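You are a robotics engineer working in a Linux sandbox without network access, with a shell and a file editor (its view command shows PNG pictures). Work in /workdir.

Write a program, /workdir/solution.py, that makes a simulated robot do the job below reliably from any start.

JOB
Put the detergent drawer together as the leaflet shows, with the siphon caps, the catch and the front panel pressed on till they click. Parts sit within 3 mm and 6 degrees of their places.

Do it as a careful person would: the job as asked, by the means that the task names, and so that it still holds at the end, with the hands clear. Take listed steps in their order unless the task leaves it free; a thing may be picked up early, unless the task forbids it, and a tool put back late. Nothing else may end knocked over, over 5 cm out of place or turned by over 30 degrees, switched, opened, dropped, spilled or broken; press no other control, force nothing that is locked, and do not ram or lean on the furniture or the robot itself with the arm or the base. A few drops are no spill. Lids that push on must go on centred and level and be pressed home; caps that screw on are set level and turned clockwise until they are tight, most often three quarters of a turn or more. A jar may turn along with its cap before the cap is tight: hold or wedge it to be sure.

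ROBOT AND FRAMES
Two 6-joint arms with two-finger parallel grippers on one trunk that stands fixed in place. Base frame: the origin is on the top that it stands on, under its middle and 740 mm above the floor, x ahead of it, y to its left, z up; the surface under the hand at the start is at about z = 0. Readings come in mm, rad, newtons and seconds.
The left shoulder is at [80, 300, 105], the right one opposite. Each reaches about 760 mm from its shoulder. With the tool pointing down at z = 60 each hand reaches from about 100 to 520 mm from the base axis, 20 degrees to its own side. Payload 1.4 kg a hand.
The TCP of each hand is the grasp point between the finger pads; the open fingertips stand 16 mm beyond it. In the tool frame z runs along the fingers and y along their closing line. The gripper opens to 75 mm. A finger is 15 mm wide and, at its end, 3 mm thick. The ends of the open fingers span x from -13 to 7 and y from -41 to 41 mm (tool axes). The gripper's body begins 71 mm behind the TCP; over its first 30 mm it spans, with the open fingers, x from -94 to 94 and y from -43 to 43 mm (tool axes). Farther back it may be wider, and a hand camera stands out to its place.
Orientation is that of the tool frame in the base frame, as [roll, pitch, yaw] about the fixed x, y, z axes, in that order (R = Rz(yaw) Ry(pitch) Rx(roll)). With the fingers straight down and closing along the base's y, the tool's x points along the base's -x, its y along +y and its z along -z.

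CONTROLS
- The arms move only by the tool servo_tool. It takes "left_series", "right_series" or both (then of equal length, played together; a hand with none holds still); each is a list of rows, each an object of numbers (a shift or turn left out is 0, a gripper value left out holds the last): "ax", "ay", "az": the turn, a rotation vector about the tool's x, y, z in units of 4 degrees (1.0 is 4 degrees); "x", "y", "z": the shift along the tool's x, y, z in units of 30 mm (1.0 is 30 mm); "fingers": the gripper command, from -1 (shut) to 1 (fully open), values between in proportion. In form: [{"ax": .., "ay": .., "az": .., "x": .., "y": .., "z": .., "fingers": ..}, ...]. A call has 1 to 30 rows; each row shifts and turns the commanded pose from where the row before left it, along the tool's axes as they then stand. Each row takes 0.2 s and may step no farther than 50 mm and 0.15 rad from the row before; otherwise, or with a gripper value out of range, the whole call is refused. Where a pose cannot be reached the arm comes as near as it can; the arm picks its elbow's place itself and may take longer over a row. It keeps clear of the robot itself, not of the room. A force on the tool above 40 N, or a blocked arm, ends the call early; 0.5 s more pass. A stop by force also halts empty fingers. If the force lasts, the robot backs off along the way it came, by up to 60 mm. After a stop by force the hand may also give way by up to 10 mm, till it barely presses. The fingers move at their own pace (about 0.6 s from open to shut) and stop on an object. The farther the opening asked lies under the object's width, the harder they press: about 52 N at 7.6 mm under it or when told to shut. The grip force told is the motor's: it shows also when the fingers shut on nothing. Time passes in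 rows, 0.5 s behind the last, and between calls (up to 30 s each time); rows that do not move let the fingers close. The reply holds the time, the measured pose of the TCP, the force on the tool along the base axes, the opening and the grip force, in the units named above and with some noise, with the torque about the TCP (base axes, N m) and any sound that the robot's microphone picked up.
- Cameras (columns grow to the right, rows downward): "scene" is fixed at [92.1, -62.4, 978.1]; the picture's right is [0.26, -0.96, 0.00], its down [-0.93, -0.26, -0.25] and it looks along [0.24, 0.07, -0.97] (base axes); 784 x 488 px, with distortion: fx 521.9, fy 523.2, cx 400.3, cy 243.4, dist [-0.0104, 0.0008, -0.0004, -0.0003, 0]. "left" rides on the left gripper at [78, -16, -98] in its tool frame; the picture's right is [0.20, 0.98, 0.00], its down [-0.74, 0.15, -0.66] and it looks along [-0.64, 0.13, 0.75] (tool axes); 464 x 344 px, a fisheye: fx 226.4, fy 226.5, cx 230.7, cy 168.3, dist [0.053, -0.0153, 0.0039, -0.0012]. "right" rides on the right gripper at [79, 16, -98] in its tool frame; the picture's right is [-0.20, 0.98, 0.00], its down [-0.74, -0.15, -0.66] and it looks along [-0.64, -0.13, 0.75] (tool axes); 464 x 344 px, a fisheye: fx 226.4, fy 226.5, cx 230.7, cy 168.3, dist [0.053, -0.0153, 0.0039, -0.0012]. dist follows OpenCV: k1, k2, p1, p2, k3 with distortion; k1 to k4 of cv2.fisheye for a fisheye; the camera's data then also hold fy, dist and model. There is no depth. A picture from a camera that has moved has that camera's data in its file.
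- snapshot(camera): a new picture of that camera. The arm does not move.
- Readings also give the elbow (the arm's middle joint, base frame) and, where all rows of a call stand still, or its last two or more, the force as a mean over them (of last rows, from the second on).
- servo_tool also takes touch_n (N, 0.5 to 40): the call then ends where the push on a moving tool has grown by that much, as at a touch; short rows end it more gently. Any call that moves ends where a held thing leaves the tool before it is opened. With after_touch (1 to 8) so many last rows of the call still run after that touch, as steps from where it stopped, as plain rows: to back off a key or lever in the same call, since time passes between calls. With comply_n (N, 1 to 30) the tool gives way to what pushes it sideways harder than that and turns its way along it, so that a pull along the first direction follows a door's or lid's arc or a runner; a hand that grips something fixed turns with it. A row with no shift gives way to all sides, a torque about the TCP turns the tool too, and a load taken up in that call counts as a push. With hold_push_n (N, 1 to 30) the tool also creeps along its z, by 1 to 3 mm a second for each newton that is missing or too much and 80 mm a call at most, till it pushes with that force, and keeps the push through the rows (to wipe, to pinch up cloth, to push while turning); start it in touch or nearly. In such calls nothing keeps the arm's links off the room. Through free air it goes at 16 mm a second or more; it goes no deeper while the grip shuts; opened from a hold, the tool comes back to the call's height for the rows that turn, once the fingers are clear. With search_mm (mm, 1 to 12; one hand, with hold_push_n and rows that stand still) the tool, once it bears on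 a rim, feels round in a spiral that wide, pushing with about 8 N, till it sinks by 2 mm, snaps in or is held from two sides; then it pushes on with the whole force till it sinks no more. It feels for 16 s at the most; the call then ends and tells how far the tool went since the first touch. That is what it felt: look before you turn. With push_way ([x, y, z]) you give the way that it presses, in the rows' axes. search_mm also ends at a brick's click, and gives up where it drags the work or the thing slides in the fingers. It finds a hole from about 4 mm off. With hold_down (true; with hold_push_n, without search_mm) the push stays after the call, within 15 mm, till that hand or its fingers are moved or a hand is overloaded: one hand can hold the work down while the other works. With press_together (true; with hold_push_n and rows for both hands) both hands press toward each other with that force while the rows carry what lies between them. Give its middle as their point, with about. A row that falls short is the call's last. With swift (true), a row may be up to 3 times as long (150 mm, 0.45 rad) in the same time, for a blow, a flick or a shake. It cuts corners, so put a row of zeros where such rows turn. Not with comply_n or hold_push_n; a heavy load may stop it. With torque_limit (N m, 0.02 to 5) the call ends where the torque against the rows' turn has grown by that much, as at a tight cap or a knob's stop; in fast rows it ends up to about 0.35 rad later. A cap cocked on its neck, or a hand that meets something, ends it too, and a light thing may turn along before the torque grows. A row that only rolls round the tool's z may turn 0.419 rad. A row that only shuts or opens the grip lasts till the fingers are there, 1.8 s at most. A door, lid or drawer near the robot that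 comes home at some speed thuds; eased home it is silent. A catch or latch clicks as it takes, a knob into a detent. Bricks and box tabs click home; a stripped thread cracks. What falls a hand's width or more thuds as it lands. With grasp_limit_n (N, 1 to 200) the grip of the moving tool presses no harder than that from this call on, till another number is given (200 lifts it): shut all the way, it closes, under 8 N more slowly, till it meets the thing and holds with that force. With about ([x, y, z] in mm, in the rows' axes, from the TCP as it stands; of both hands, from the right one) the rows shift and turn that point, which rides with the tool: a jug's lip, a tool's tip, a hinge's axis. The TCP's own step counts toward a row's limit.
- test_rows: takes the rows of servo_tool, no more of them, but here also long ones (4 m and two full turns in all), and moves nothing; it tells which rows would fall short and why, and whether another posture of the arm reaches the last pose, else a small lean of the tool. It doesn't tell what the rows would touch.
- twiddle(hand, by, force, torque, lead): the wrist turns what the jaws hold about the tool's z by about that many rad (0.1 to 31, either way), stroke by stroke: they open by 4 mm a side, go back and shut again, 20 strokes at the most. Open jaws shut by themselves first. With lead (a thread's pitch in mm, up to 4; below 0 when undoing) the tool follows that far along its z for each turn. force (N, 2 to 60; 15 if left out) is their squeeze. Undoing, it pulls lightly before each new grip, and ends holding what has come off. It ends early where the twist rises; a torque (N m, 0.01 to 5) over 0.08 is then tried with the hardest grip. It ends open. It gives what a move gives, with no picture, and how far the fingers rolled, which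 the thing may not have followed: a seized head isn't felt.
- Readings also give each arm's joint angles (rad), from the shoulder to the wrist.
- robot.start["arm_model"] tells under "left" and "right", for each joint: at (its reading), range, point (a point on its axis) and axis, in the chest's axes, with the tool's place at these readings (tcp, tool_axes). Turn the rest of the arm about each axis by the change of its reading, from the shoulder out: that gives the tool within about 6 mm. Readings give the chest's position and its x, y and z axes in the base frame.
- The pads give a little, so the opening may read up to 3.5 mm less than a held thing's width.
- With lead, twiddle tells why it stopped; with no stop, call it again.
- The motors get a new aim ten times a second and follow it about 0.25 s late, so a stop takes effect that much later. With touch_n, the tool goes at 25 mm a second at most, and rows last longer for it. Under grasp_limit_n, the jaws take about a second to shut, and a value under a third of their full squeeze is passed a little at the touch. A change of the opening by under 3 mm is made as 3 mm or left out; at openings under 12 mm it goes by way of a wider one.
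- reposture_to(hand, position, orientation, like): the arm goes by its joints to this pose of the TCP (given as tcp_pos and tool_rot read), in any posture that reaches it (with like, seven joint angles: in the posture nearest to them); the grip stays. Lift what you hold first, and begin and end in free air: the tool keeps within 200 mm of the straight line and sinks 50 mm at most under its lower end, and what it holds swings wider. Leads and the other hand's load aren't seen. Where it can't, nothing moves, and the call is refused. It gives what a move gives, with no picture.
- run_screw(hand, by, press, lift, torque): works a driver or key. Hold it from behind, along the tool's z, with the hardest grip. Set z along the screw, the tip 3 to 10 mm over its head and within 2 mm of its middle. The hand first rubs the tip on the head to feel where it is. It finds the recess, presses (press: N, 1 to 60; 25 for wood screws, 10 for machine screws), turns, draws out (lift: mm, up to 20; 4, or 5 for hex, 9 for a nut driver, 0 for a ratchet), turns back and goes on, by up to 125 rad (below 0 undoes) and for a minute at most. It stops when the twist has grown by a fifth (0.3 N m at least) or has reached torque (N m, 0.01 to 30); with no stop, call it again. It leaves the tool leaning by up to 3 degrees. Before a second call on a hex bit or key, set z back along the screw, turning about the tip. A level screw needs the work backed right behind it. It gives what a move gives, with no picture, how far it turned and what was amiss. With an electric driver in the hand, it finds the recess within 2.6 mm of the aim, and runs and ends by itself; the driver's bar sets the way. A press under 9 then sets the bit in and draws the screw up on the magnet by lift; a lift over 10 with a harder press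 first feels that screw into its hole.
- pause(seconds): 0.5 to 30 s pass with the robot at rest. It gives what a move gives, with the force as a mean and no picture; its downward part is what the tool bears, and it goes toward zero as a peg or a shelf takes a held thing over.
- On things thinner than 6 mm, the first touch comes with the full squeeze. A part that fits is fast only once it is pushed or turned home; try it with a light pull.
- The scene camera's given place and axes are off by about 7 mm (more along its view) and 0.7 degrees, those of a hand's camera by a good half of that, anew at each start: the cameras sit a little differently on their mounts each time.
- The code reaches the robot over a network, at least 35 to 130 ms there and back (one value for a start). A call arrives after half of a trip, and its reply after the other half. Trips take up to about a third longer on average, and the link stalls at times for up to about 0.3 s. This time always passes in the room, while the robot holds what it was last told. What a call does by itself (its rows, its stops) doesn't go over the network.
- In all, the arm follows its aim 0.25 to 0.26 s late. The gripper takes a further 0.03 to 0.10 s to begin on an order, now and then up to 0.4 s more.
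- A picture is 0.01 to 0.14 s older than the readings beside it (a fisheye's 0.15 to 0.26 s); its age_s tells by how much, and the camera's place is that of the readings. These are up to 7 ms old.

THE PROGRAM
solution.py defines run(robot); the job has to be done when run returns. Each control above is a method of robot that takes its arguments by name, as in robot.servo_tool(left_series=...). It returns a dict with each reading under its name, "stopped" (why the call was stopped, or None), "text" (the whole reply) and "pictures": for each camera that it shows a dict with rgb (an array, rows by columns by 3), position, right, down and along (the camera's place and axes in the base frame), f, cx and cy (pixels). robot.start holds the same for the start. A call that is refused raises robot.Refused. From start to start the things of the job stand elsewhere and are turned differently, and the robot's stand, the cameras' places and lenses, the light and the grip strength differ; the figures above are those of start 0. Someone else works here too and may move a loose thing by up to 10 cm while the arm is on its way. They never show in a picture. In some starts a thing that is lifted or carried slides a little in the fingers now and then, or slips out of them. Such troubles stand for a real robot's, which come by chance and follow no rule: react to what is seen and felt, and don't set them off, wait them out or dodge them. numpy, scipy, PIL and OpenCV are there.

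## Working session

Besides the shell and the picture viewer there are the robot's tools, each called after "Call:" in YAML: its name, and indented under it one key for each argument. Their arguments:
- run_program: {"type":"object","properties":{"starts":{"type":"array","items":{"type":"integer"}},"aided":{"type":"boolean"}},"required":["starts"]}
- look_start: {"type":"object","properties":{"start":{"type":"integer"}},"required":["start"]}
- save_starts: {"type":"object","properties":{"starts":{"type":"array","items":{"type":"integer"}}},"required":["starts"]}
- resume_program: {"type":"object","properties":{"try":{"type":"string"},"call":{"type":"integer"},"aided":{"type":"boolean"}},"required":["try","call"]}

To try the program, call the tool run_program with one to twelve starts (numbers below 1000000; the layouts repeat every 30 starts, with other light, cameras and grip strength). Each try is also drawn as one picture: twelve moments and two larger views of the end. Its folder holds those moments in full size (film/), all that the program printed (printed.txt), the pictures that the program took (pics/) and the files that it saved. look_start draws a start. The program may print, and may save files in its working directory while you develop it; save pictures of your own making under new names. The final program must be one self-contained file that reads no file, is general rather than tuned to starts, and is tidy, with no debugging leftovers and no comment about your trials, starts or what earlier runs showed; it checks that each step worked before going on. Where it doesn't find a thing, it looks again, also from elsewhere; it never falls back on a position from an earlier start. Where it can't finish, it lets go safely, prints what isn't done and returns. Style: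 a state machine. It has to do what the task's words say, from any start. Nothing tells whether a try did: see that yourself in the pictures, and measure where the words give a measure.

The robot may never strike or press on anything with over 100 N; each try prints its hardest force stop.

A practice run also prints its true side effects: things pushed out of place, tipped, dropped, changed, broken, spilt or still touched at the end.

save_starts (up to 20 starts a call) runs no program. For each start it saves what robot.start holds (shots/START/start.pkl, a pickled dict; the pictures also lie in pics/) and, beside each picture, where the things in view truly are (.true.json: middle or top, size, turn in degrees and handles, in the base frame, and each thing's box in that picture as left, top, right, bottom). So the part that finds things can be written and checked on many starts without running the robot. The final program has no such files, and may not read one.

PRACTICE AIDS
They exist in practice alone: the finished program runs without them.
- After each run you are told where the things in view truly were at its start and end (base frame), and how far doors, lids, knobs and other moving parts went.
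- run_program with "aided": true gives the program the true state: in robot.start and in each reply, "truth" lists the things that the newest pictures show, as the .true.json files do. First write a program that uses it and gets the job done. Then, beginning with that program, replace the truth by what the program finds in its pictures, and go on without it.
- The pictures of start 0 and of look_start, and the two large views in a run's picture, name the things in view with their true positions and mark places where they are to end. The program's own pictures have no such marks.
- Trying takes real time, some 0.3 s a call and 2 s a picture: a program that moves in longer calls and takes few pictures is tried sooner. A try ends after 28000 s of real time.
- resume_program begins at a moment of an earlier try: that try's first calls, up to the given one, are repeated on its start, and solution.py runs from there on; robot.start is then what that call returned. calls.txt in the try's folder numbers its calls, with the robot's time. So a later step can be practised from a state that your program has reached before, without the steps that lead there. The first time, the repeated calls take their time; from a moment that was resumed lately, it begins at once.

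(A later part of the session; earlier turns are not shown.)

```bash
cd /workdir; cat src/f_belief.py
```

```text
# ---------------------------------------------------------------- what is where

STATES = 126
DRIFT = 0.005  # rad by which a joint's reading is off, beyond its steady error
LINKS = [Shape([drum(0, 36, length, 36)], 50) for length in (UPPER_ARM, 252, WRIST)]


class Belief:
    """One Kalman filter over the arms' reading errors and the poses of the cameras and the things."""

    def __init__(self):
        self.cov = np.zeros((STATES, STATES))
        self.members, self.used = [], 0

    def join(self, member, count):
        self.members.append(member)
        self.used += count
        return slice(self.used - count, self.used)

    def transform(self, rows, slopes):
        """Replaces some states by sums of all."""
        self.cov[rows] = slopes @ self.cov
        self.cov[:, rows] = self.cov @ slopes.T

    def update(self, slopes, information, pull):
        """Takes in a measurement of slopes @ state, given as its information and information times residual."""
        gain = self.cov @ slopes.T @ np.linalg.inv(np.eye(len(slopes)) + information @ slopes @ self.cov @ slopes.T)
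        step = gain @ pull
        self.cov -= gain @ information @ slopes @ self.cov
        self.cov = (self.cov + self.cov.T) / 2
        for member in self.members:
            member.correct(step[member.rows])


class Frame:
    """An uncertain pose within another frame."""

    def __init__(self, belief, parent, place, cov):
        self.belief, self.rows = belief, belief.join(self, 6)
        self.put(parent, place, cov)

    def put(self, parent, place, cov):
        self.parent, self.pose = parent, place
        self.belief.cov[self.rows] = self.belief.cov[:, self.rows] = 0
        self.loosen(cov)

    def move_to(self, parent):
        """Hands the frame over to another parent, where it is."""
        self.pose, slopes = self.within(parent) if parent else (self.world(), self.motion())
        self.parent = parent
        self.belief.transform(self.rows, slopes)

    def loosen(self, cov):
        self.belief.cov[self.rows, self.rows] += cov

    def correct(self, step):
        self.pose = self.pose @ nudge(step)

    def world(self):
        return self.parent.world() @ self.pose if self.parent else self.pose

    def motion(self):
        """How the frame moves, in its own axes, with the filter's states."""
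        slopes = adjoint(inv(self.pose)) @ self.parent.motion() if self.parent else np.zeros((6, STATES))
        slopes[:, self.rows] += np.eye(6)
        return slopes

    def within(self, other):
        """The pose in another frame, and how that moves with the states."""
        T = inv(other.world()) @ self.world()
        return T, self.motion() - adjoint(inv(T)) @ other.motion()


class Arm(Drive):
    """An arm whose true joint angles are its readings plus a steady and a drifting error."""

    def __init__(self, robot, hand, belief):
        self.belief, self.rows = belief, belief.join(self, 12)
        self.errors, self.q, self.shunned = np.zeros(12), None, []
        belief.cov[self.rows, self.rows] = np.diag(np.r_[[0.03] * 6, [DRIFT] * 6] ** 2)
        self.tool = Frame(belief, self, np.eye(4), spread(1.5, 0.4))
        self.camera = Frame(belief, self.tool, drawn_mount(hand), spread(4, 0.4))
        super().__init__(robot, hand)

    def take(self, reply):
        before = self.q
        super().take(reply)
        if before is not None:
            kept = np.exp(-np.linalg.norm(self.q - before) / 1.5 - 0.03)
            rows = slice(self.rows.start + 6, self.rows.stop)
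            self.errors[6:] *= kept
            self.belief.cov[rows] *= kept
            self.belief.cov[:, rows] *= kept
            self.belief.cov[rows, rows] += np.eye(6) * DRIFT ** 2 * (1 - kept ** 2)

    def correct(self, step):
        self.errors += step

    def error(self):
        return self.errors[:6] + self.errors[6:]

    def world(self):
        return forward(self.hand, self.q + self.error())

    def motion(self):
        slopes = np.zeros((6, STATES))
        slopes[:, self.rows] = np.tile(jacobian(self.hand, self.q + self.error()), 2)
        return slopes

    def joints_for(self, T):
        """The readings at which the tool truly has these poses."""
        return inverse(self.hand, T @ inv(self.tool.pose)) - self.error()

    def tool_at(self, q):
        return forward(self.hand, q + self.error()) @ self.tool.pose

    def run_up(self, T):
        """Joint steps over which the tool comes down to this pose, each long enough to take up the gears' slack."""
        q = self.joints_for(T)
        for height in (8, 12, 16, 20):
            down = (self.joints_for(shifted(T, -4 * EZ)) - q) * height / 4
            steps = np.where(down < 0, -1, 1) * np.maximum(np.abs(down), RUN_UP)
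            if self.tool_at(q - steps)[2, 3] > T[2, 3] + 6:
                break
        return steps

    def screens(self, margin):
        """The arm's shapes, with their poses and margins, as they hide things from a camera."""
        places = chain(self.hand, self.q + self.error())[1]
        links = [pose(Rotation.align_vectors([unit(b - a)], [EZ])[0].as_matrix(), a) for a, b in zip(places, places[1:])]
        return [(gripper(round(self.width)), self.tool.world(), margin)] + [(s, T, 4) for s, T in zip(LINKS, links)]


class Thing(Frame):
    """A part, or something else on the table. Its parent is what it stands in or is held by."""

    def __init__(self, belief, name, kind):
        super().__init__(belief, None, np.eye(4), 0)
        self.name, self.kind = name, kind
        self.known = self.fitted = self.handled = self.oriented = False
        self.score = self.look = 0

    def middle(self):
        return apply(self.world(), self.kind.shape.middle)

    def lay(self, place, mm, degrees):
        """Takes it to rest on the table at this pose."""
        self.put(None, place, on_table(place, self.kind, mm, degrees))
        self.known, self.oriented = True, self.kind is not CATCH

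    def turn_over(self, S):
        """Describes it anew after a turn that leaves it the same."""
        slopes = np.zeros((6, STATES))
        slopes[:, self.rows] = adjoint(inv(S))
        self.pose = self.pose @ S
        self.belief.transform(self.rows, slopes)

    def rides_on(self, other):
        return self.parent is other or isinstance(self.parent, Thing) and self.parent.rides_on(other)

    def held(self):
        return self.parent is not None and not isinstance(self.parent, Thing)

    def unsettle(self, mm, degrees):
        """Allows that it has slid: in the fingers, in its seat or on the table."""
        if self.held():
            A = adjoint(inv(self.pose) @ pose(None, PAD))
            self.loosen(A @ spread(mm * np.array([1, 0.1, 1]), degrees * np.array([0.3, 1, 0.3])) @ A.T)
        else:
            self.loosen(spread(mm, degrees) if self.parent else on_table(self.world(), self.kind, mm, degrees, 0))

    def pinch(self, arm, grasp):
        """Takes it into the fingers, which centre it and turn it to their faces."""
        self.move_to(arm.tool)
        point, normal = apply(grasp, PAD), self.pose[:3, :3] @ grasp[:3, 1]
        squared = pose(Rotation.align_vectors([EY], [normal])[0].as_matrix() @ self.pose[:3, :3])
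        self.pose = shifted(squared, apply(self.pose, point) * [1, 0, 1] - apply(squared, point))
        A = adjoint(inv(self.pose) @ pose(None, PAD))
        slopes = np.zeros((6, STATES))
        slopes[:, self.rows] = A @ np.diag([1, 0, 1, 0, 1, 0]) @ np.linalg.inv(A)
        self.belief.transform(self.rows, slopes)
        self.loosen(A @ spread([0.7, 0.4, 0.7], [1, 1.5, 1]) @ A.T)
        self.handled, self.fitted, arm.clicked = True, False, False


def on_table(T, kind, mm, degrees, uneven=1):
    """Covariance of a pose that may slide and turn on the table."""
    A = adjoint(inv(T) @ pose(None, apply(T, kind.shape.middle)))
    return A @ spread([mm, mm, 0.2 * uneven], [0.1 * uneven, 0.1 * uneven, degrees]) @ A.T


def apart(kind, a, b):
    """How far the corners of a thing lie apart at two poses, at its best turn."""
    return min(np.linalg.norm(apply(a @ S, kind.surface) - apply(b, kind.surface), axis=1).max() for S in kind.turns)


def nearest_rest(kind, T, rests):
    """Of some ways to rest on the table, the one nearest to a pose."""
    return max(rests, key=lambda rest: max(rest[2, :3] @ (T @ S)[2, :3] for S in kind.turns))


def nearest_turn(kind, T, wanted):
    """The turn that leaves a thing the same and brings its pose nearest to the wanted one."""
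    return max(kind.turns, key=lambda S: np.trace((T @ S)[:3, :3].T @ wanted[:3, :3]))


def levelled(kind, T, rest):
    """The pose on the table nearest to this one in which a thing rests like that."""
    rest = max((rest @ S for S in kind.turns), key=lambda turned: turned[2, :3] @ T[2, :3])
    M = T[:3, :3] @ rest[:3, :3].T
    flat = pose(turn(np.arctan2(M[1, 0] - M[0, 1], M[0, 0] + M[1, 1]) * EZ)) @ rest
    return shifted(flat, (apply(T, kind.shape.middle) - apply(flat, kind.shape.middle)) * [1, 1, 0])


def passing(kind):
    """The share of its edges that a thing has to match."""
    return 0.45 if kind in (DRAWER, STAND) else 0.5


class World:
    """The things on the table, found and followed in the cameras' pictures."""

    def __init__(self, robot):
        self.robot, self.belief = robot, Belief()
        self.arms = [Arm(robot, hand, self.belief) for hand in HANDS]
        self.overhead = Frame(self.belief, None, View(robot.start["pictures"]["scene"]).told, spread(8, 0.7))
        kinds = {"drawer": DRAWER, "leaflet": LEAFLET, "panel": PANEL, "softener cup": SOFTENER, "bleach cup": BLEACH,
                 "basket": BASKET, "catch": CATCH, "stand": STAND, "gate": GATE, "first cap": CAP, "second cap": CAP}
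        self.things = {name: Thing(self.belief, name, kind) for name, kind in kinds.items()}
        self.drawer, self.stand, self.gate = (self.things[name] for name in ("drawer", "stand", "gate"))
        self.gate.put(self.stand, SLOT, spread([3, 1, 0.3], [3, 0.3, 1]))
        self.gate.oriented = True
        self.looks = 0
        for arm in self.arms:
            self.view = View(robot.start["pictures"][arm.hand])
            self.see_fingers(arm)

    def known(self, but=None):
        return [t for t in self.things.values() if t.known and t is not but]

    def other(self, arm):
        return self.arms[arm is self.arms[0]]

    def load(self, arm):
        """Points on what an arm holds, in the tool's frame."""
        return next((apply(t.pose, t.kind.surface) for t in self.things.values() if t.parent is arm.tool), None)

    def look(self, arm=None, only=None):
        """Takes a picture and brings the belief up to date, on all things or only on the drawer and these."""
        name = arm.hand if arm else "scene"
        self.view = View(self.robot.snapshot(camera=name)["pictures"][name])
        self.camera = arm.camera if arm else self.overhead
        self.looks += 1
        things = [t for t in self.things.values() if t is not self.drawer and (only is None or t in only)]
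        eye = self.camera.world()[:3, 3]
        order = sorted(things, key=lambda t: np.linalg.norm(t.middle() - eye) / t.kind.shape.radius * (1 + 9 * (t.kind is LEAFLET)))
        if not (self.drawer.known and self.follow(self.drawer)):
            self.seek(self.drawer)
        missed = [t for t in order if t.known and not self.follow(t)]
        for thing in things:
            lost = not thing.known or thing in missed and not self.follow(thing)
            if lost and not thing.fitted and not thing.held() and self.steady():
                self.seek(thing)

    def seen(self, thing):
        return thing.known and thing.look == self.looks

    def steady(self):
        """Whether the camera's pose beside the drawer is known well."""
        slopes = self.camera.within(self.drawer)[1][3:]
        return self.drawer.known and np.trace(slopes @ self.belief.cov @ slopes.T) < (2.5 * DEG) ** 2

    def screens(self, thing, place):
        """All that may hide a thing at this pose: shapes, their poses and margins."""
        shapes = [s for arm in self.arms for s in arm.screens(0.3 if thing.parent is arm.tool else 1.5)]
        for other in self.things.values():
            if other.rides_on(thing):
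                shapes.append((other.kind.shape, place @ inv(thing.world()) @ other.world(), 0.3))
            elif other.known and other is not thing:
                shapes.append((other.kind.shape, other.world(), 0.3 if thing.rides_on(other) else 0.8))
        return shapes

    def sight(self, thing, T, cov):
        camera = self.camera.world()
        up = (camera @ T)[2, :3] if thing.kind is not LEAFLET else unit([0, -0.88, 0.47])
        screens = [(shape, inv(camera) @ place, margin) for shape, place, margin in self.screens(thing, camera @ T)]
        return Sighting(self.view, thing.kind.shape, thing.kind.colour, T, cov, up, screens)

    def fuse(self, sighting, frame, camera, shape):
        """Takes a sighting into the filter, allowing for errors that all its edges share."""
        T, slopes = frame.within(camera)
        mm = 0.001 * np.linalg.norm(apply(T, shape.middle)) * (1 + shape.rounding.max())
        A = adjoint(pose(None, shape.middle))
        damping = np.linalg.inv(np.eye(6) + sighting.information @ A @ spread(mm, mm / shape.levers / DEG) @ A.T)
        information = damping @ sighting.information
        pull = damping @ (sighting.pull + sighting.information @ offset(inv(T) @ sighting.pose))
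        if shape is CAP.shape:
            information[5] = information[:, 5] = pull[5] = 0
        expected = information + information @ slopes @ self.belief.cov @ slopes.T @ information
        self.surprise = pull @ np.linalg.solve(expected + 1e-6 * np.diag(np.diag(expected)) + 1e-9 * np.eye(6), pull)
        if isinstance(frame, Thing) and self.surprise > 30:
            frame.unsettle(3, 100 / shape.radius)
        self.belief.update(slopes, information, pull)

    def see_fingers(self, arm):
        T, slopes = arm.tool.within(arm.camera)
        shape = finger_ends(75)
        sighting = Sighting(self.view, shape, DARK, T, slopes @ self.belief.cov @ slopes.T + spread(0.3, 0.01), -EZ)
        if sighting.score > 0.4:
            self.fuse(sighting, arm.tool, arm.camera, shape)

    def follow(self, thing):
        """Fits a thing near where it is thought to be; false if the picture should show it there but doesn't."""
        T, slopes = thing.within(self.camera)
        shape = thing.kind.shape
        distance = np.linalg.norm(apply(T, shape.middle))
        if self.seen(thing) or shape.radius / distance * self.view.focal[0] < 7:
            return True
        cov = slopes @ self.belief.cov @ slopes.T
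        if thing is not self.drawer and not thing.held() and not self.steady():
            return True
        sighting = self.sight(thing, T, cov * 1.5 + spread(0.2, 0.2))
        if sighting.length < 40 or sighting.seen < 0.2:
            return True
        if sighting.score < 0.6 and (thing.parent or thing.handled):
            sighting = max(sighting, self.sight(thing, T, cov + spread(3, 5)), key=lambda s: s.score)
        thing.score = sighting.score
        if sighting.score > passing(thing.kind):
            self.fuse(sighting, thing, self.camera, shape)
            thing.look = self.looks
        return self.seen(thing) or sighting.seen < 0.4

    def uncovered(self, thing):
        """The pixels in which a thing may be sought: not the robot's, the leaflet's, or those of its like."""
        view, camera = self.view, self.camera.world()
        uv = np.stack(np.meshgrid(*[np.arange(1.5, n, 4) for n in view.light.shape[::-1]]), -1)
        rays = view.rays(uv).reshape(-1, 3) @ camera[:3, :3].T
        ends = camera[:3, 3] + rays * (camera[2, 3] / np.maximum(-rays[:, 2], 0.05))[:, None]
        free = np.ones(len(ends), bool)
        covers = [s for arm in self.arms for s in arm.screens(3)]
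        covers += [(t.kind.shape.hull, t.world(), 8 if t.kind is LEAFLET else 3) for t in self.known(thing)
                   if (t.kind.colour == thing.kind.colour or t.kind is LEAFLET) and not t.rides_on(thing)]
        for shape, T, margin in covers:
            free &= ~shape.hides(apply(inv(T), camera[:3, 3]), apply(inv(T), ends), margin)
        free = cv2.resize(free.reshape(uv.shape[:2]).astype(np.float32), view.light.shape[::-1]) > 0.5
        if thing.kind.colour in (BROWN, None):
            free &= cv2.dilate(view.share(BLUE), np.ones((3, 3), np.uint8)) < 0.5
        return (free * view.usable).astype(np.float32)

    def ground(self, uv, height):
        """Where the rays through pixels meet a level."""
        camera = self.camera.world()
        rays = self.view.rays(uv) @ camera[:3, :3].T
        return camera[:3, 3] + rays * ((camera[2, 3] - height) / np.maximum(-rays[..., 2], 0.05))[..., None]

    def seeds(self, kind, share):
        """Places on the table where the picture has much of a colour."""
        if kind is LEAFLET:
            return np.array(grid(range(430, 680, 60), range(-420, 321, 60), [0]), float)
        rows, columns = np.nonzero(cv2.erode((share > 0.5).astype(np.uint8), np.ones((3, 3), np.uint8)))
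        places = self.ground(np.c_[columns, rows], kind.shape.middle[2]) * [1, 1, 0]
        front, side = (560, 560) if kind is DRAWER else (680, 760)
        places = places[(places[:, 0] > -20) & (places[:, 0] < front) & (np.abs(places[:, 1]) < side)]
        seeds = []
        while len(places) > 8 and len(seeds) < 12:
            near = np.linalg.norm(places[::len(places) // 100 + 1, None, :2] - places[:, :2], axis=2) < kind.shape.radius * 0.8
            seeds.append(places[near[near.sum(1).argmax()]].mean(0))
            places = places[np.linalg.norm(places - seeds[-1], axis=1) > kind.shape.radius * 0.8]
        return np.array(seeds)

    def guesses(self, thing, share, free):
        """Poses on the table at which a thing's silhouette suits the picture, the best first, each with its rest."""
        kind, view, back = thing.kind, self.view, inv(self.camera.world())
        found = []
        rests = kind.rests if thing.handled else kind.rests[:2 if kind in (PANEL, CATCH, CAP) else 1]
        for seed, rest in itertools.product(self.seeds(kind, share * free), rests):
            upright = abs(rest[2, 2]) > 0.9
            period = 15 if kind is CAP and upright else 180 if upright and len(kind.turns) > 1 else 360
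            for yaw in (-97, -90, -83) if kind is LEAFLET else range(0, period, 15):
                T = pose(about(EZ, yaw), seed) @ rest
                middle = apply(T, kind.shape.middle)
                local = apply(back, middle)
                size = kind.shape.radius / np.linalg.norm(local) * view.focal[0]
                if 7 < size < 260 and local[2] > 0.3 * np.linalg.norm(local):
                    score, shift = contrast(view, kind, back @ T, share, free, int(min(size * 0.6, 14 if kind is LEAFLET else 40)))
                    if score > 0.3:
                        found.append((score, shifted(T, self.ground(view.project(local) + shift, middle[2]) - middle), rest))
        best = []
        for score, T, rest in sorted(found, key=lambda f: -f[0])[:60]:
            same = (other_rest is rest and apart(kind, T, other) < 0.6 * kind.shape.radius for _, other, other_rest in best)
            if len(best) < 8 and (not best or score > 0.7 * best[0][0]) and not any(same):
                best.append((score, T, rest))
        return best

    def seek(self, thing):
        """Looks for a thing anywhere in the picture."""
        kind, camera = thing.kind, self.camera
        if thing.parent is self.stand and not thing.handled:
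            thing.known = self.stand.known
            return thing.known and self.follow(thing)
        if kind is CAP and not (self.gate.known or self.gate.handled):
            return
        share, free = self.view.share(kind.colour), self.uncovered(thing)
        results = []
        for score, T, rest in self.guesses(thing, share, free):
            guess = inv(camera.world()) @ T
            slopes = adjoint(inv(guess)) @ camera.motion()
            loose = on_table(T, kind, 20, 4) if kind is LEAFLET else on_table(T, kind, 2 + 0.05 * kind.shape.radius, 6)
            sighting = self.sight(thing, guess, loose + slopes @ self.belief.cov @ slopes.T * (0.05 if self.steady() else 0.5))
            score = contrast(self.view, kind, sighting.pose, share, free, 0)[0]
            if sighting.score > passing(kind) and sighting.seen > 0.5 and score > (0.3 if kind in (DRAWER, LEAFLET) else 0.55):
                results.append((sighting.score + score, rest, sighting))
                if kind is DRAWER and sighting.score > 0.7:
                    break
        if results:
            _, rest, sighting = max(results, key=lambda r: r[0])
            before = thing.world()
            thing.lay(levelled(kind, camera.world() @ sighting.pose, rest), 60, 20)
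            self.fuse(sighting, thing, camera, kind.shape)
            thing.turn_over(nearest_turn(kind, thing.world(), before))
            thing.score, thing.look = sighting.score, self.looks
        elif thing.known and kind not in (DRAWER, LEAFLET):
            thing.known = contrast(self.view, kind, thing.within(camera)[0], share, free, 3)[0] > 0.25
```

```bash
cd /workdir; cat -n src/g_plan.py
```

```text
     1	# ---------------------------------------------------------------- planning
     2	
     3	TALLEST = 72.0
     4	FIXTURES = Shape([drum(0, 58, 40, 58), drum(0, 32, 900, 32)]
     5	                 + [s for y in (-300, 300) for s in (box(10, 110, y - 50, y + 50, 0, 140), box(20, 100, y - 105, y + 105, 0, 12))], 500)
     6	AROUND_LEAFLET = Shape([Solid([(x, y, z) for x in (-222, 222) for y, z in ((-8, 0), (136, 272), (150, 272), (200, 0))])], 500)
     7	ANY_LEAFLET = Shape([Solid([(x, y, z) for y in (-560, 520) for x, z in ((440, 0), (580, 270), (820, 270), (820, 0))])], 500)
     8	
     9	
    10	class Room:
    11	    """Height map of all that stands on the table, and the place that the other arm takes."""
    12	
    13	    CORNER, SIZE = np.array([-260, -920]), np.array([1200, 1840])
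    14	
    15	    def __init__(self, world, without=None):
    16	        self.world, self.maps = world, {}
    17	        self.heights = np.zeros(self.SIZE, np.uint16)
    18	        shapes = [(FIXTURES, np.eye(4))] + [(ANY_LEAFLET, np.eye(4))] * (not world.things["leaflet"].known)
    19	        shapes += [(AROUND_LEAFLET if t.kind is LEAFLET else t.kind.shape, t.world()) for t in world.known(without) if not t.held()]
    20	        for shape, T in shapes:
    21	            for solid in shape.solids:
    22	                self.add(solid, T)
    23	
    24	    def add(self, solid, T):
    25	        corners = apply(T, solid.corners)[:, :2] - self.CORNER
    26	        low, high = (np.clip(c, 0, self.SIZE).astype(int) for c in (corners.min(0) - 1, corners.max(0) + 2))
    27	        x, y = (np.arange(low[k], high[k], dtype=np.float32) + self.CORNER[k] + 0.5 for k in range(2))
    28	        top, bottom = np.full((len(x), len(y)), 999, np.float32), np.full((len(x), len(y)), -99, np.float32)
    29	        for a, b, c, d in (solid.planes @ inv(T)).astype(np.float32):
    30	            level = (0.3 - d - a * x[:, None] - b * y) / (c if abs(c) > 1e-4 else 1e-4)
    31	            top, bottom = (np.minimum(top, level), bottom) if c > -1e-4 else (top, np.maximum(bottom, level))
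    32	        patch = self.heights[low[0]:high[0], low[1]:high[1]]
    33	        patch[:] = np.maximum(patch, np.where(top > bottom, top, 0).clip(0, 999))
    34	
    35	    def gap(self, points, radius, floor=0):
    36	        """For each set of points, its least height above all that is within the radius."""
    37	        cell = 1 if radius < 8 else 4
    38	        if radius not in self.maps:
    39	            heights = self.heights if cell == 1 else cv2.dilate(self.heights, np.ones((4, 4), np.uint8), anchor=(0, 0))[::4, ::4]
    40	            size = 2 * (radius // cell) + 1
    41	            self.maps[radius] = cv2.dilate(heights, cv2.getStructuringElement(cv2.MORPH_ELLIPSE, (size, size)))
    42	        index = np.clip((points[..., :2] - self.CORNER) // cell, 0, self.SIZE // cell - 1).astype(int)
    43	        return (points[..., 2] - np.maximum(self.maps[radius][index[..., 0], index[..., 1]], floor)).min(-1)
    44	
    45	    def near_gap(self, arm, q, width, load=None):
    46	        """Above zero where postures leave the few mm that slow and watched moves need."""
    47	        T = arm.tool_at(q)
    48	        gaps = [self.gap(apply_each(T, tip_points(width)), 2) - 1.8, self.gap(apply_each(T, body_points(arm.hand, width)), 8) - 6,
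    49	                self.gap(arm_balls(arm.hand, q + arm.error())[..., 3:, :], 48) - BALL - 4]
    50	        return np.min(gaps + ([] if load is None else [self.gap(apply_each(T, load), 2) - 1]), axis=0)
    51	
    52	    def far_gap(self, arm, q, width, load=None):
    53	        """Above zero where postures leave room for brisk moves, even if loose things have been shifted."""
    54	        points = np.vstack([tip_points(width)[::4], body_points(arm.hand, width)] + ([] if load is None else [load]))
    55	        return np.minimum(self.gap(apply_each(arm.tool_at(q), points), 20, TALLEST) - 14,
    56	                          self.gap(arm_balls(arm.hand, q + arm.error())[..., 3:, :], 60, TALLEST) - BALL - 14)
    57	
    58	    def clear_of_robot(self, arm, q, margin=40):
    59	        """Whether postures keep the hand off its own arm, and the arm off the other one."""
    60	        hand, balls = self.cloud(arm, q)
    61	        clear = np.linalg.norm(hand[:, ::3, None] - balls[:, None, :9], axis=-1).min((1, 2)) > BALL + 12
    62	        clear &= own_gap(arm.hand, q) > -2
    63	        clear &= ((chain(arm.hand, q)[1][3] - foot(arm.hand)) * rolls(2, -SIDE[arm.hand] * q[:, 0])[..., 0]).sum(1) > 50
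    64	        other = self.world.other(arm)
    65	        for points, radius in zip(self.cloud(other, other.q[None]), (5, BALL)):
    66	            tree = cKDTree(points[0])
    67	            clear &= np.minimum(tree.query(hand[:, ::3])[0].min(1), tree.query(balls)[0].min(1) - BALL) > radius + margin
    68	        return clear
    69	
    70	    def cloud(self, arm, q):
    71	        points = [tip_points(OPEN)[::12], body_points(arm.hand, OPEN)] + [p for p in [self.world.load(arm)] if p is not None]
    72	        return apply_each(arm.tool_at(q), np.vstack(points)), arm_balls(arm.hand, q + arm.error())
    73	
    74	
    75	@functools.lru_cache(None)
    76	def grasps(kind):
    77	    """The ways to grip a kind of thing: tool poses in its frame, widths, and what speaks against each."""
    78	    pad = np.array([(x, 0, z) for x, z in grid(np.arange(-19.5, 6, 1.5), np.arange(-7.25, 16, 1.5)) if x > -19 + 0.85 * z])
    79	    found = []
    80	    for axis, width, points, handicap in kind.pinches:
    81	        closing = np.eye(3)[axis]
    82	        hand = np.vstack([tip_points(round(width + 2)), body_points("left", round(width + 2)), body_points("right", 0)[-30:]])
    83	        for point, side, angle in grid(points, (1, -1) if len(kind.turns) == 1 else (1,), range(0, 360, 15)):
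    84	            along = about(closing, angle) @ -EZ
    85	            R = np.array([np.cross(side * closing, along), side * closing, along]).T
    86	            G = pose(R, point - R @ PAD)
    87	            touched = [pad[kind.shape.distance(apply(G, pad + s * (width / 2 - 1.2) * EY)) < 0] for s in (-1, 1)]
    88	            area = min(len(t) for t in touched) * 1.5 ** 2
    89	            if area > 25 and kind.shape.distance(apply(G, hand)).min() > 0.5:
    90	                aside = np.linalg.norm((apply(G, np.vstack(touched).mean(0)) - kind.shape.middle)[:2] * (1 - closing[:2]))
    91	                found.append((G, round(width), handicap + 80 / min(area, 250) + 0.05 * min(aside, 40)))
    92	    return tuple(np.array(column) for column in zip(*found))
    93	
    94	
    95	class Station:
    96	    """A place where an arm takes or leaves a thing, coming straight down by the stroke."""
    97	
    98	    def __init__(self, arm, grasp, width, cost, place, stroke):
    99	        self.arm, self.grasp, self.width, self.place, self.stroke, self.cost = arm, grasp, width, place, stroke, cost
   100	
   101	
   102	def station_costs(room, arm, tools, widths, strokes):
   103	    """What speaks against each tool pose as the lower end of a stroke; endless if it can't be done."""
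   104	    cost = np.full(len(tools), np.inf)
   105	    i = np.flatnonzero(tools[:, 2, 2] < -0.15)
   106	    low = arm.joints_for(tools[i])
   107	    high = arm.joints_for(tools[i] + np.multiply.outer(strokes[i], pose(None, EZ) - np.eye(4)))
   108	    slack = np.minimum(leeway(low), leeway(high))
   109	    reached = (slack > 0.04) & (np.abs(high - low).max(1) < 1)
   110	    i, low, high, slack = i[reached], low[reached], high[reached], slack[reached]
   111	    for width in np.unique(widths[i]):
   112	        k = np.flatnonzero(widths[i] == width)
   113	        k = k[room.near_gap(arm, low[k], width + 8) > 0]
   114	        own = np.minimum(own_gap(arm.hand, low[k]), own_gap(arm.hand, high[k]))
   115	        k, own = k[own > 0], own[own > 0]
   116	        T = tools[i[k]]
   117	        tips = [room.gap(apply_each(T, tip_points(w)), r) for w, r in ((width + 8, 2), (min(width + 14, OPEN), 4))]
   118	        body = room.gap(apply_each(T, body_points(arm.hand, width + 8)), 16)
   119	        view = T[:, 2, :3] @ arm.camera.pose[:3, 2]
   120	        cost[i[k]] = (2 * (1 + T[:, 2, 2]) + (1 + view) + 25 * np.maximum(0.25 - slack[k], 0) ** 2 * 2 + 2 * np.maximum(0.9 - low[k, 2], 0)
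   121	                      + 0.3 * np.clip(4.5 - tips[0], 0, 3) + 0.1 * np.clip(3 - tips[1], 0, 5) + 0.08 * np.clip(16 - body, 0, 10)
   122	                      + 0.06 * np.maximum(20 - own, 0) + 3 * np.maximum(low[k, 2] - 2.4, 0)
   123	                      + sum(3 * np.exp(-((low[k] - q) ** 2).sum(1) / 0.3 ** 2) for q in arm.shunned))
   124	    return cost
   125	
   126	
   127	def over_turns(room, arm, kind, places, poses, widths, stroke=None):
   128	    """For places and grasps: the least cost among the thing's turns, the pose that has it, and the strokes."""
   129	    turned = np.asarray(places)[:, None] @ np.array(kind.turns)
   130	    tools = turned[:, None] @ poses[None, :, None]
   131	    top = apply_each(turned[:, 0], kind.shape.hull.corners)[..., 2].max(-1)[:, None, None]
   132	    lowest = apply_each(tools, FINGER_END[:2])[..., 2].min(-1)
   133	    lowest = np.minimum(lowest - top, room.gap(apply_each(tools, tip_points(30)[::16]), 12))
   134	    strokes = np.maximum(9 - lowest, 20) if stroke is None else np.full(tools.shape[:3], stroke)
   135	    widths = np.broadcast_to(widths[:, None], tools.shape[:3])
   136	    costs = station_costs(room, arm, tools.reshape(-1, 4, 4), widths.ravel(), strokes.ravel()).reshape(tools.shape[:3])
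   137	    best = costs.argmin(2)
   138	    return costs.min(2), turned[np.arange(len(turned))[:, None], best], np.take_along_axis(strokes, best[..., None], 2)[..., 0]
   139	
   140	
   141	def off_the_table(kind, rest):
   142	    """Zero for the grasps that leave the gripper above the table when a thing rests like this, else endless."""
   143	    poses, widths, _ = grasps(kind)
   144	    tools = (rest @ np.array(kind.turns))[None] @ poses[:, None]
   145	    lowest = np.minimum(apply_each(tools, tip_points(8))[..., 2].min(-1) - 2, apply_each(tools, body_points("left", 8))[..., 2].min(-1) - 6)
   146	    return np.where(((lowest > 0) & (tools[..., 2, 2] < -0.3)).any(1), 0, np.inf)
   147	
   148	
   149	def best_of_each_way(costs, poses):
   150	    """The cheapest grasp of each direction."""
   151	    order = np.argsort(costs)[:np.isfinite(costs).sum()]
   152	    return order[np.unique(poses[order, :3, :3].round(2).reshape(-1, 9) + 0.0, axis=0, return_index=True)[1]]
   153	
   154	
   155	def free_places(room, thing, rest, home, rng):
   156	    """Some poses in which a thing can be set down well apart from all others, with the detours to them."""
   157	    kind = thing.kind
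   158	    period = 360 // len(kind.turns) if rest[2, 2] > 0.9 else 360
   159	    turned = np.array([pose(about(EZ, yaw)) @ rest for yaw in range(0, period, 15)])
   160	    places = np.vstack([pose(None, (x, y, 0)) @ turned for x, y in grid(range(180, 461, 40), range(-520, 521, 40))])
   161	    places = places[room.gap(apply_each(places, kind.surface), 32) > -0.5]
   162	    detours = sum(np.linalg.norm(places[:, :2, 3] - end[:2], axis=1) for end in (thing.middle(), home[:3, 3]))
   163	    near = np.argsort(detours + 800 * rng.random(len(places)))[:40 if period == 15 else 200]
   164	    return places[near], detours[near]
   165	
   166	
   167	def plan_move(world, thing, home, stroke, rng):
   168	    """A station to take a thing at, one to leave it at, and whether that is its home or a place for a new grip."""
   169	    kind, around, without = thing.kind, Room(world), Room(world, thing)
   170	    poses, widths, flaws = grasps(kind)
   171	    takes = [over_turns(around, arm, kind, [thing.world()], poses, widths, stroke if thing.parent else None) for arm in world.arms]
   172	    fits = [over_turns(without, arm, kind, [home], poses, widths, stroke) for arm in world.arms]
   173	    take, fit = (np.array([result[0][0] for result in results]) for results in (takes, fits))
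   174	    onward, stop = 1.5 * (fit + flaws), np.full(take.shape, -1)
   175	    if (take + onward).min() > 7 and kind is not GATE:
   176	        rests = kind.rests[:1] + [nearest_rest(kind, thing.world(), kind.rests[1:])] * (len(kind.rests) > 1 and thing.world()[2, 2] < 0.9)
   177	        places, detours = (np.concatenate(c) for c in zip(*[free_places(without, thing, rest, home, rng) for rest in rests]))
   178	        bare = [off_the_table(kind, rest) for rest in rests]
   179	        roles = [*take, *(take + bare[0]), *(fit + bare[0]), bare[0] + bare[-1]]
   180	        chosen = np.unique(np.concatenate([best_of_each_way(role + flaws, poses) for role in roles]))
   181	        leaves = [over_turns(without, arm, kind, places, poses[chosen], widths[chosen]) for arm in world.arms]
   182	        between = np.array([result[0] for result in leaves])
   183	        for _ in range(2):
   184	            from_place = (between + onward[:, None, chosen]).min((0, 2)) + 2 + detours / 1000
   185	            via = between + flaws[chosen] + from_place[:, None]
   186	            stop[:, chosen] = np.where(via.min(1) < onward[:, chosen], via.argmin(1), stop[:, chosen])
   187	            onward[:, chosen] = np.minimum(via.min(1), onward[:, chosen])
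   188	    a, k = np.unravel_index((take + onward).argmin(), take.shape)
   189	    if not np.isfinite(take[a, k] + onward[a, k]):
   190	        return None
   191	    last = stop[a, k] < 0
   192	    ends = [(takes[a], (0, k)), (fits[a], (0, k)) if last else (leaves[a], (stop[a, k], np.searchsorted(chosen, k)))]
   193	    return [Station(world.arms[a], poses[k], widths[k], *(column[i] for column in result)) for result, i in ends] + [last]
   194	
   195	
   196	def plan_set_down(world, arm, thing, width, rng):
   197	    """A station at which an arm can stand or lay what it holds on the table."""
   198	    kind, room, grasp = thing.kind, Room(world), inv(thing.pose)
   199	    rests = [np.eye(4), nearest_rest(kind, thing.world(), kind.rests)]
   200	    places, detours = (np.concatenate(c) for c in zip(*[free_places(room, thing, rest, thing.world(), rng) for rest in rests]))
   201	    costs, turned, strokes = (column[:, 0] for column in over_turns(room, arm, kind, places, grasp[None], np.array([width])))
   202	    i = (costs + detours / 500).argmin()
   203	    return Station(arm, grasp, width, costs[i], turned[i], strokes[i]) if np.isfinite(costs[i]) else None
   204	
   205	
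   206	def raised(q, angle):
   207	    return q - angle * np.eye(6)[1]
   208	
   209	
   210	def ladder(room, arm, T, width):
   211	    """Postures that lead up from a tool pose, straight as far as the arm can, until there is room for brisk moves."""
   212	    steps, straight = [arm.joints_for(T)], True
   213	    for height in (4, *range(12, 150, 12)):
   214	        q = arm.joints_for(shifted(T, height * EZ))
   215	        straight = straight and leeway(q) > 0.04
   216	        steps.append(q if straight else raised(steps[-1], 0.03))
   217	        if room.far_gap(arm, steps[-1], width, room.world.load(arm)) > 0:
   218	            break
   219	    return steps
   220	
   221	
   222	def route(room, arm, goal, width, rng):
   223	    """Joint angles that lead from the arm's posture to the goal, or None."""
   224	    load, start = room.world.load(arm), arm.q
   225	    ends = arm.tool_at(np.array([start, goal]))[:, :3, 3]
   226	    allowed = min(room.near_gap(arm, np.array([start, goal]), width, load).min() - 1, 0)
   227	
   228	    def free(a, b):
   229	        q = np.linspace(a, b, int(np.abs(b - a) @ [25, 25, 20, 14, 10, 7]) + 3)[1:]
   230	        close = np.linalg.norm(arm.tool_at(q)[:, None, :2, 3] - ends[:, :2], axis=2).min(1) < 35
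   231	        gaps = np.where(close, room.near_gap(arm, q, width, load) - allowed, room.far_gap(arm, q, width, load))
   232	        return (gaps > 0).all() and room.clear_of_robot(arm, q, 40 * (not close.all())).all()
   233	
   234	    lifts = [[raised(end, a) for a in (0, 0.1, 0.2, 0.35, 0.55) if leeway(raised(end, a)) > 0.02] for end in (start, goal)]
   235	    ups, downs = ([q for q in lifted if free(end, q)] or [end] for lifted, end in zip(lifts, (start, goal)))
   236	    for a, b in sorted(grid(ups, downs), key=lambda pair: -pair[0][1] - pair[1][1]):
   237	        if free(a, b):
   238	            return [a, b, goal]
   239	    a, b = ups[-1], downs[-1]
   240	    for i in range(60):
   241	        share = rng.uniform(0.2, 1, 6) * [0, 1, 1, 1, 1, 0.5]
   242	        first, second = (np.clip(q + share * (PARKED - q) + rng.normal(size=6) * i / 200, LOWEST + 0.1, HIGHEST - 0.1) for q in (a, b))
   243	        if free(a, first) and free(first, second) and free(second, b):
   244	            return [a, first, second, b, goal]
   245	    return None
   246	
   247	
   248	def viewpoints(room, arm, points, distances, rng, judge):
   249	    """Postures from which an arm's camera sees these points, the best first; judge rates the ways of looking."""
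   250	    count, target = 5000, points.mean(0)
   251	    rays = unit(rng.normal(size=(count, 3)))
   252	    rays[:, 2] = -np.abs(rays[:, 2])
   253	    distance = rng.uniform(*distances, count)
   254	    across = unit(np.cross(rays, rng.normal(size=(count, 3))))
   255	    aside = Rotation.from_euler("xy", np.c_[rng.uniform(-26, -16, count), rng.uniform(-22, 22, count)], degrees=True)
   256	    cameras = np.tile(np.eye(4), (count, 1, 1))
   257	    cameras[:, :3, :3] = np.stack([across, np.cross(rays, across), rays], -1) @ aside.as_matrix()
   258	    cameras[:, :3, 3] = target - rays * distance[:, None]
   259	    q = arm.joints_for(cameras @ inv(arm.camera.pose))
   260	    costs = judge(rays) + distance / 200 + 0.1 * np.abs(q - arm.q).max(1)
   261	    i = np.flatnonzero(leeway(q) > 0.15)
   262	    i = i[room.far_gap(arm, q[i], OPEN) > 0]
   263	    i = i[np.argsort(costs[i])][:150]
   264	    i = i[room.clear_of_robot(arm, q[i], 70)][:30]
   265	    screens = room.world.other(arm).screens(3) + [(t.kind.shape, t.world(), -0.3) for t in room.world.known()]
   266	    for k in i:
   267	        hidden = np.any([shape.hides(apply(inv(T), cameras[k, :3, 3]), apply(inv(T), points), margin)
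   268	                         for shape, T, margin in screens], axis=0)
   269	        costs[k] += 5 * hidden.mean()
   270	    return [(costs[k], q[k]) for k in i[np.argsort(costs[i])][:4]]
   271	
   272	
```

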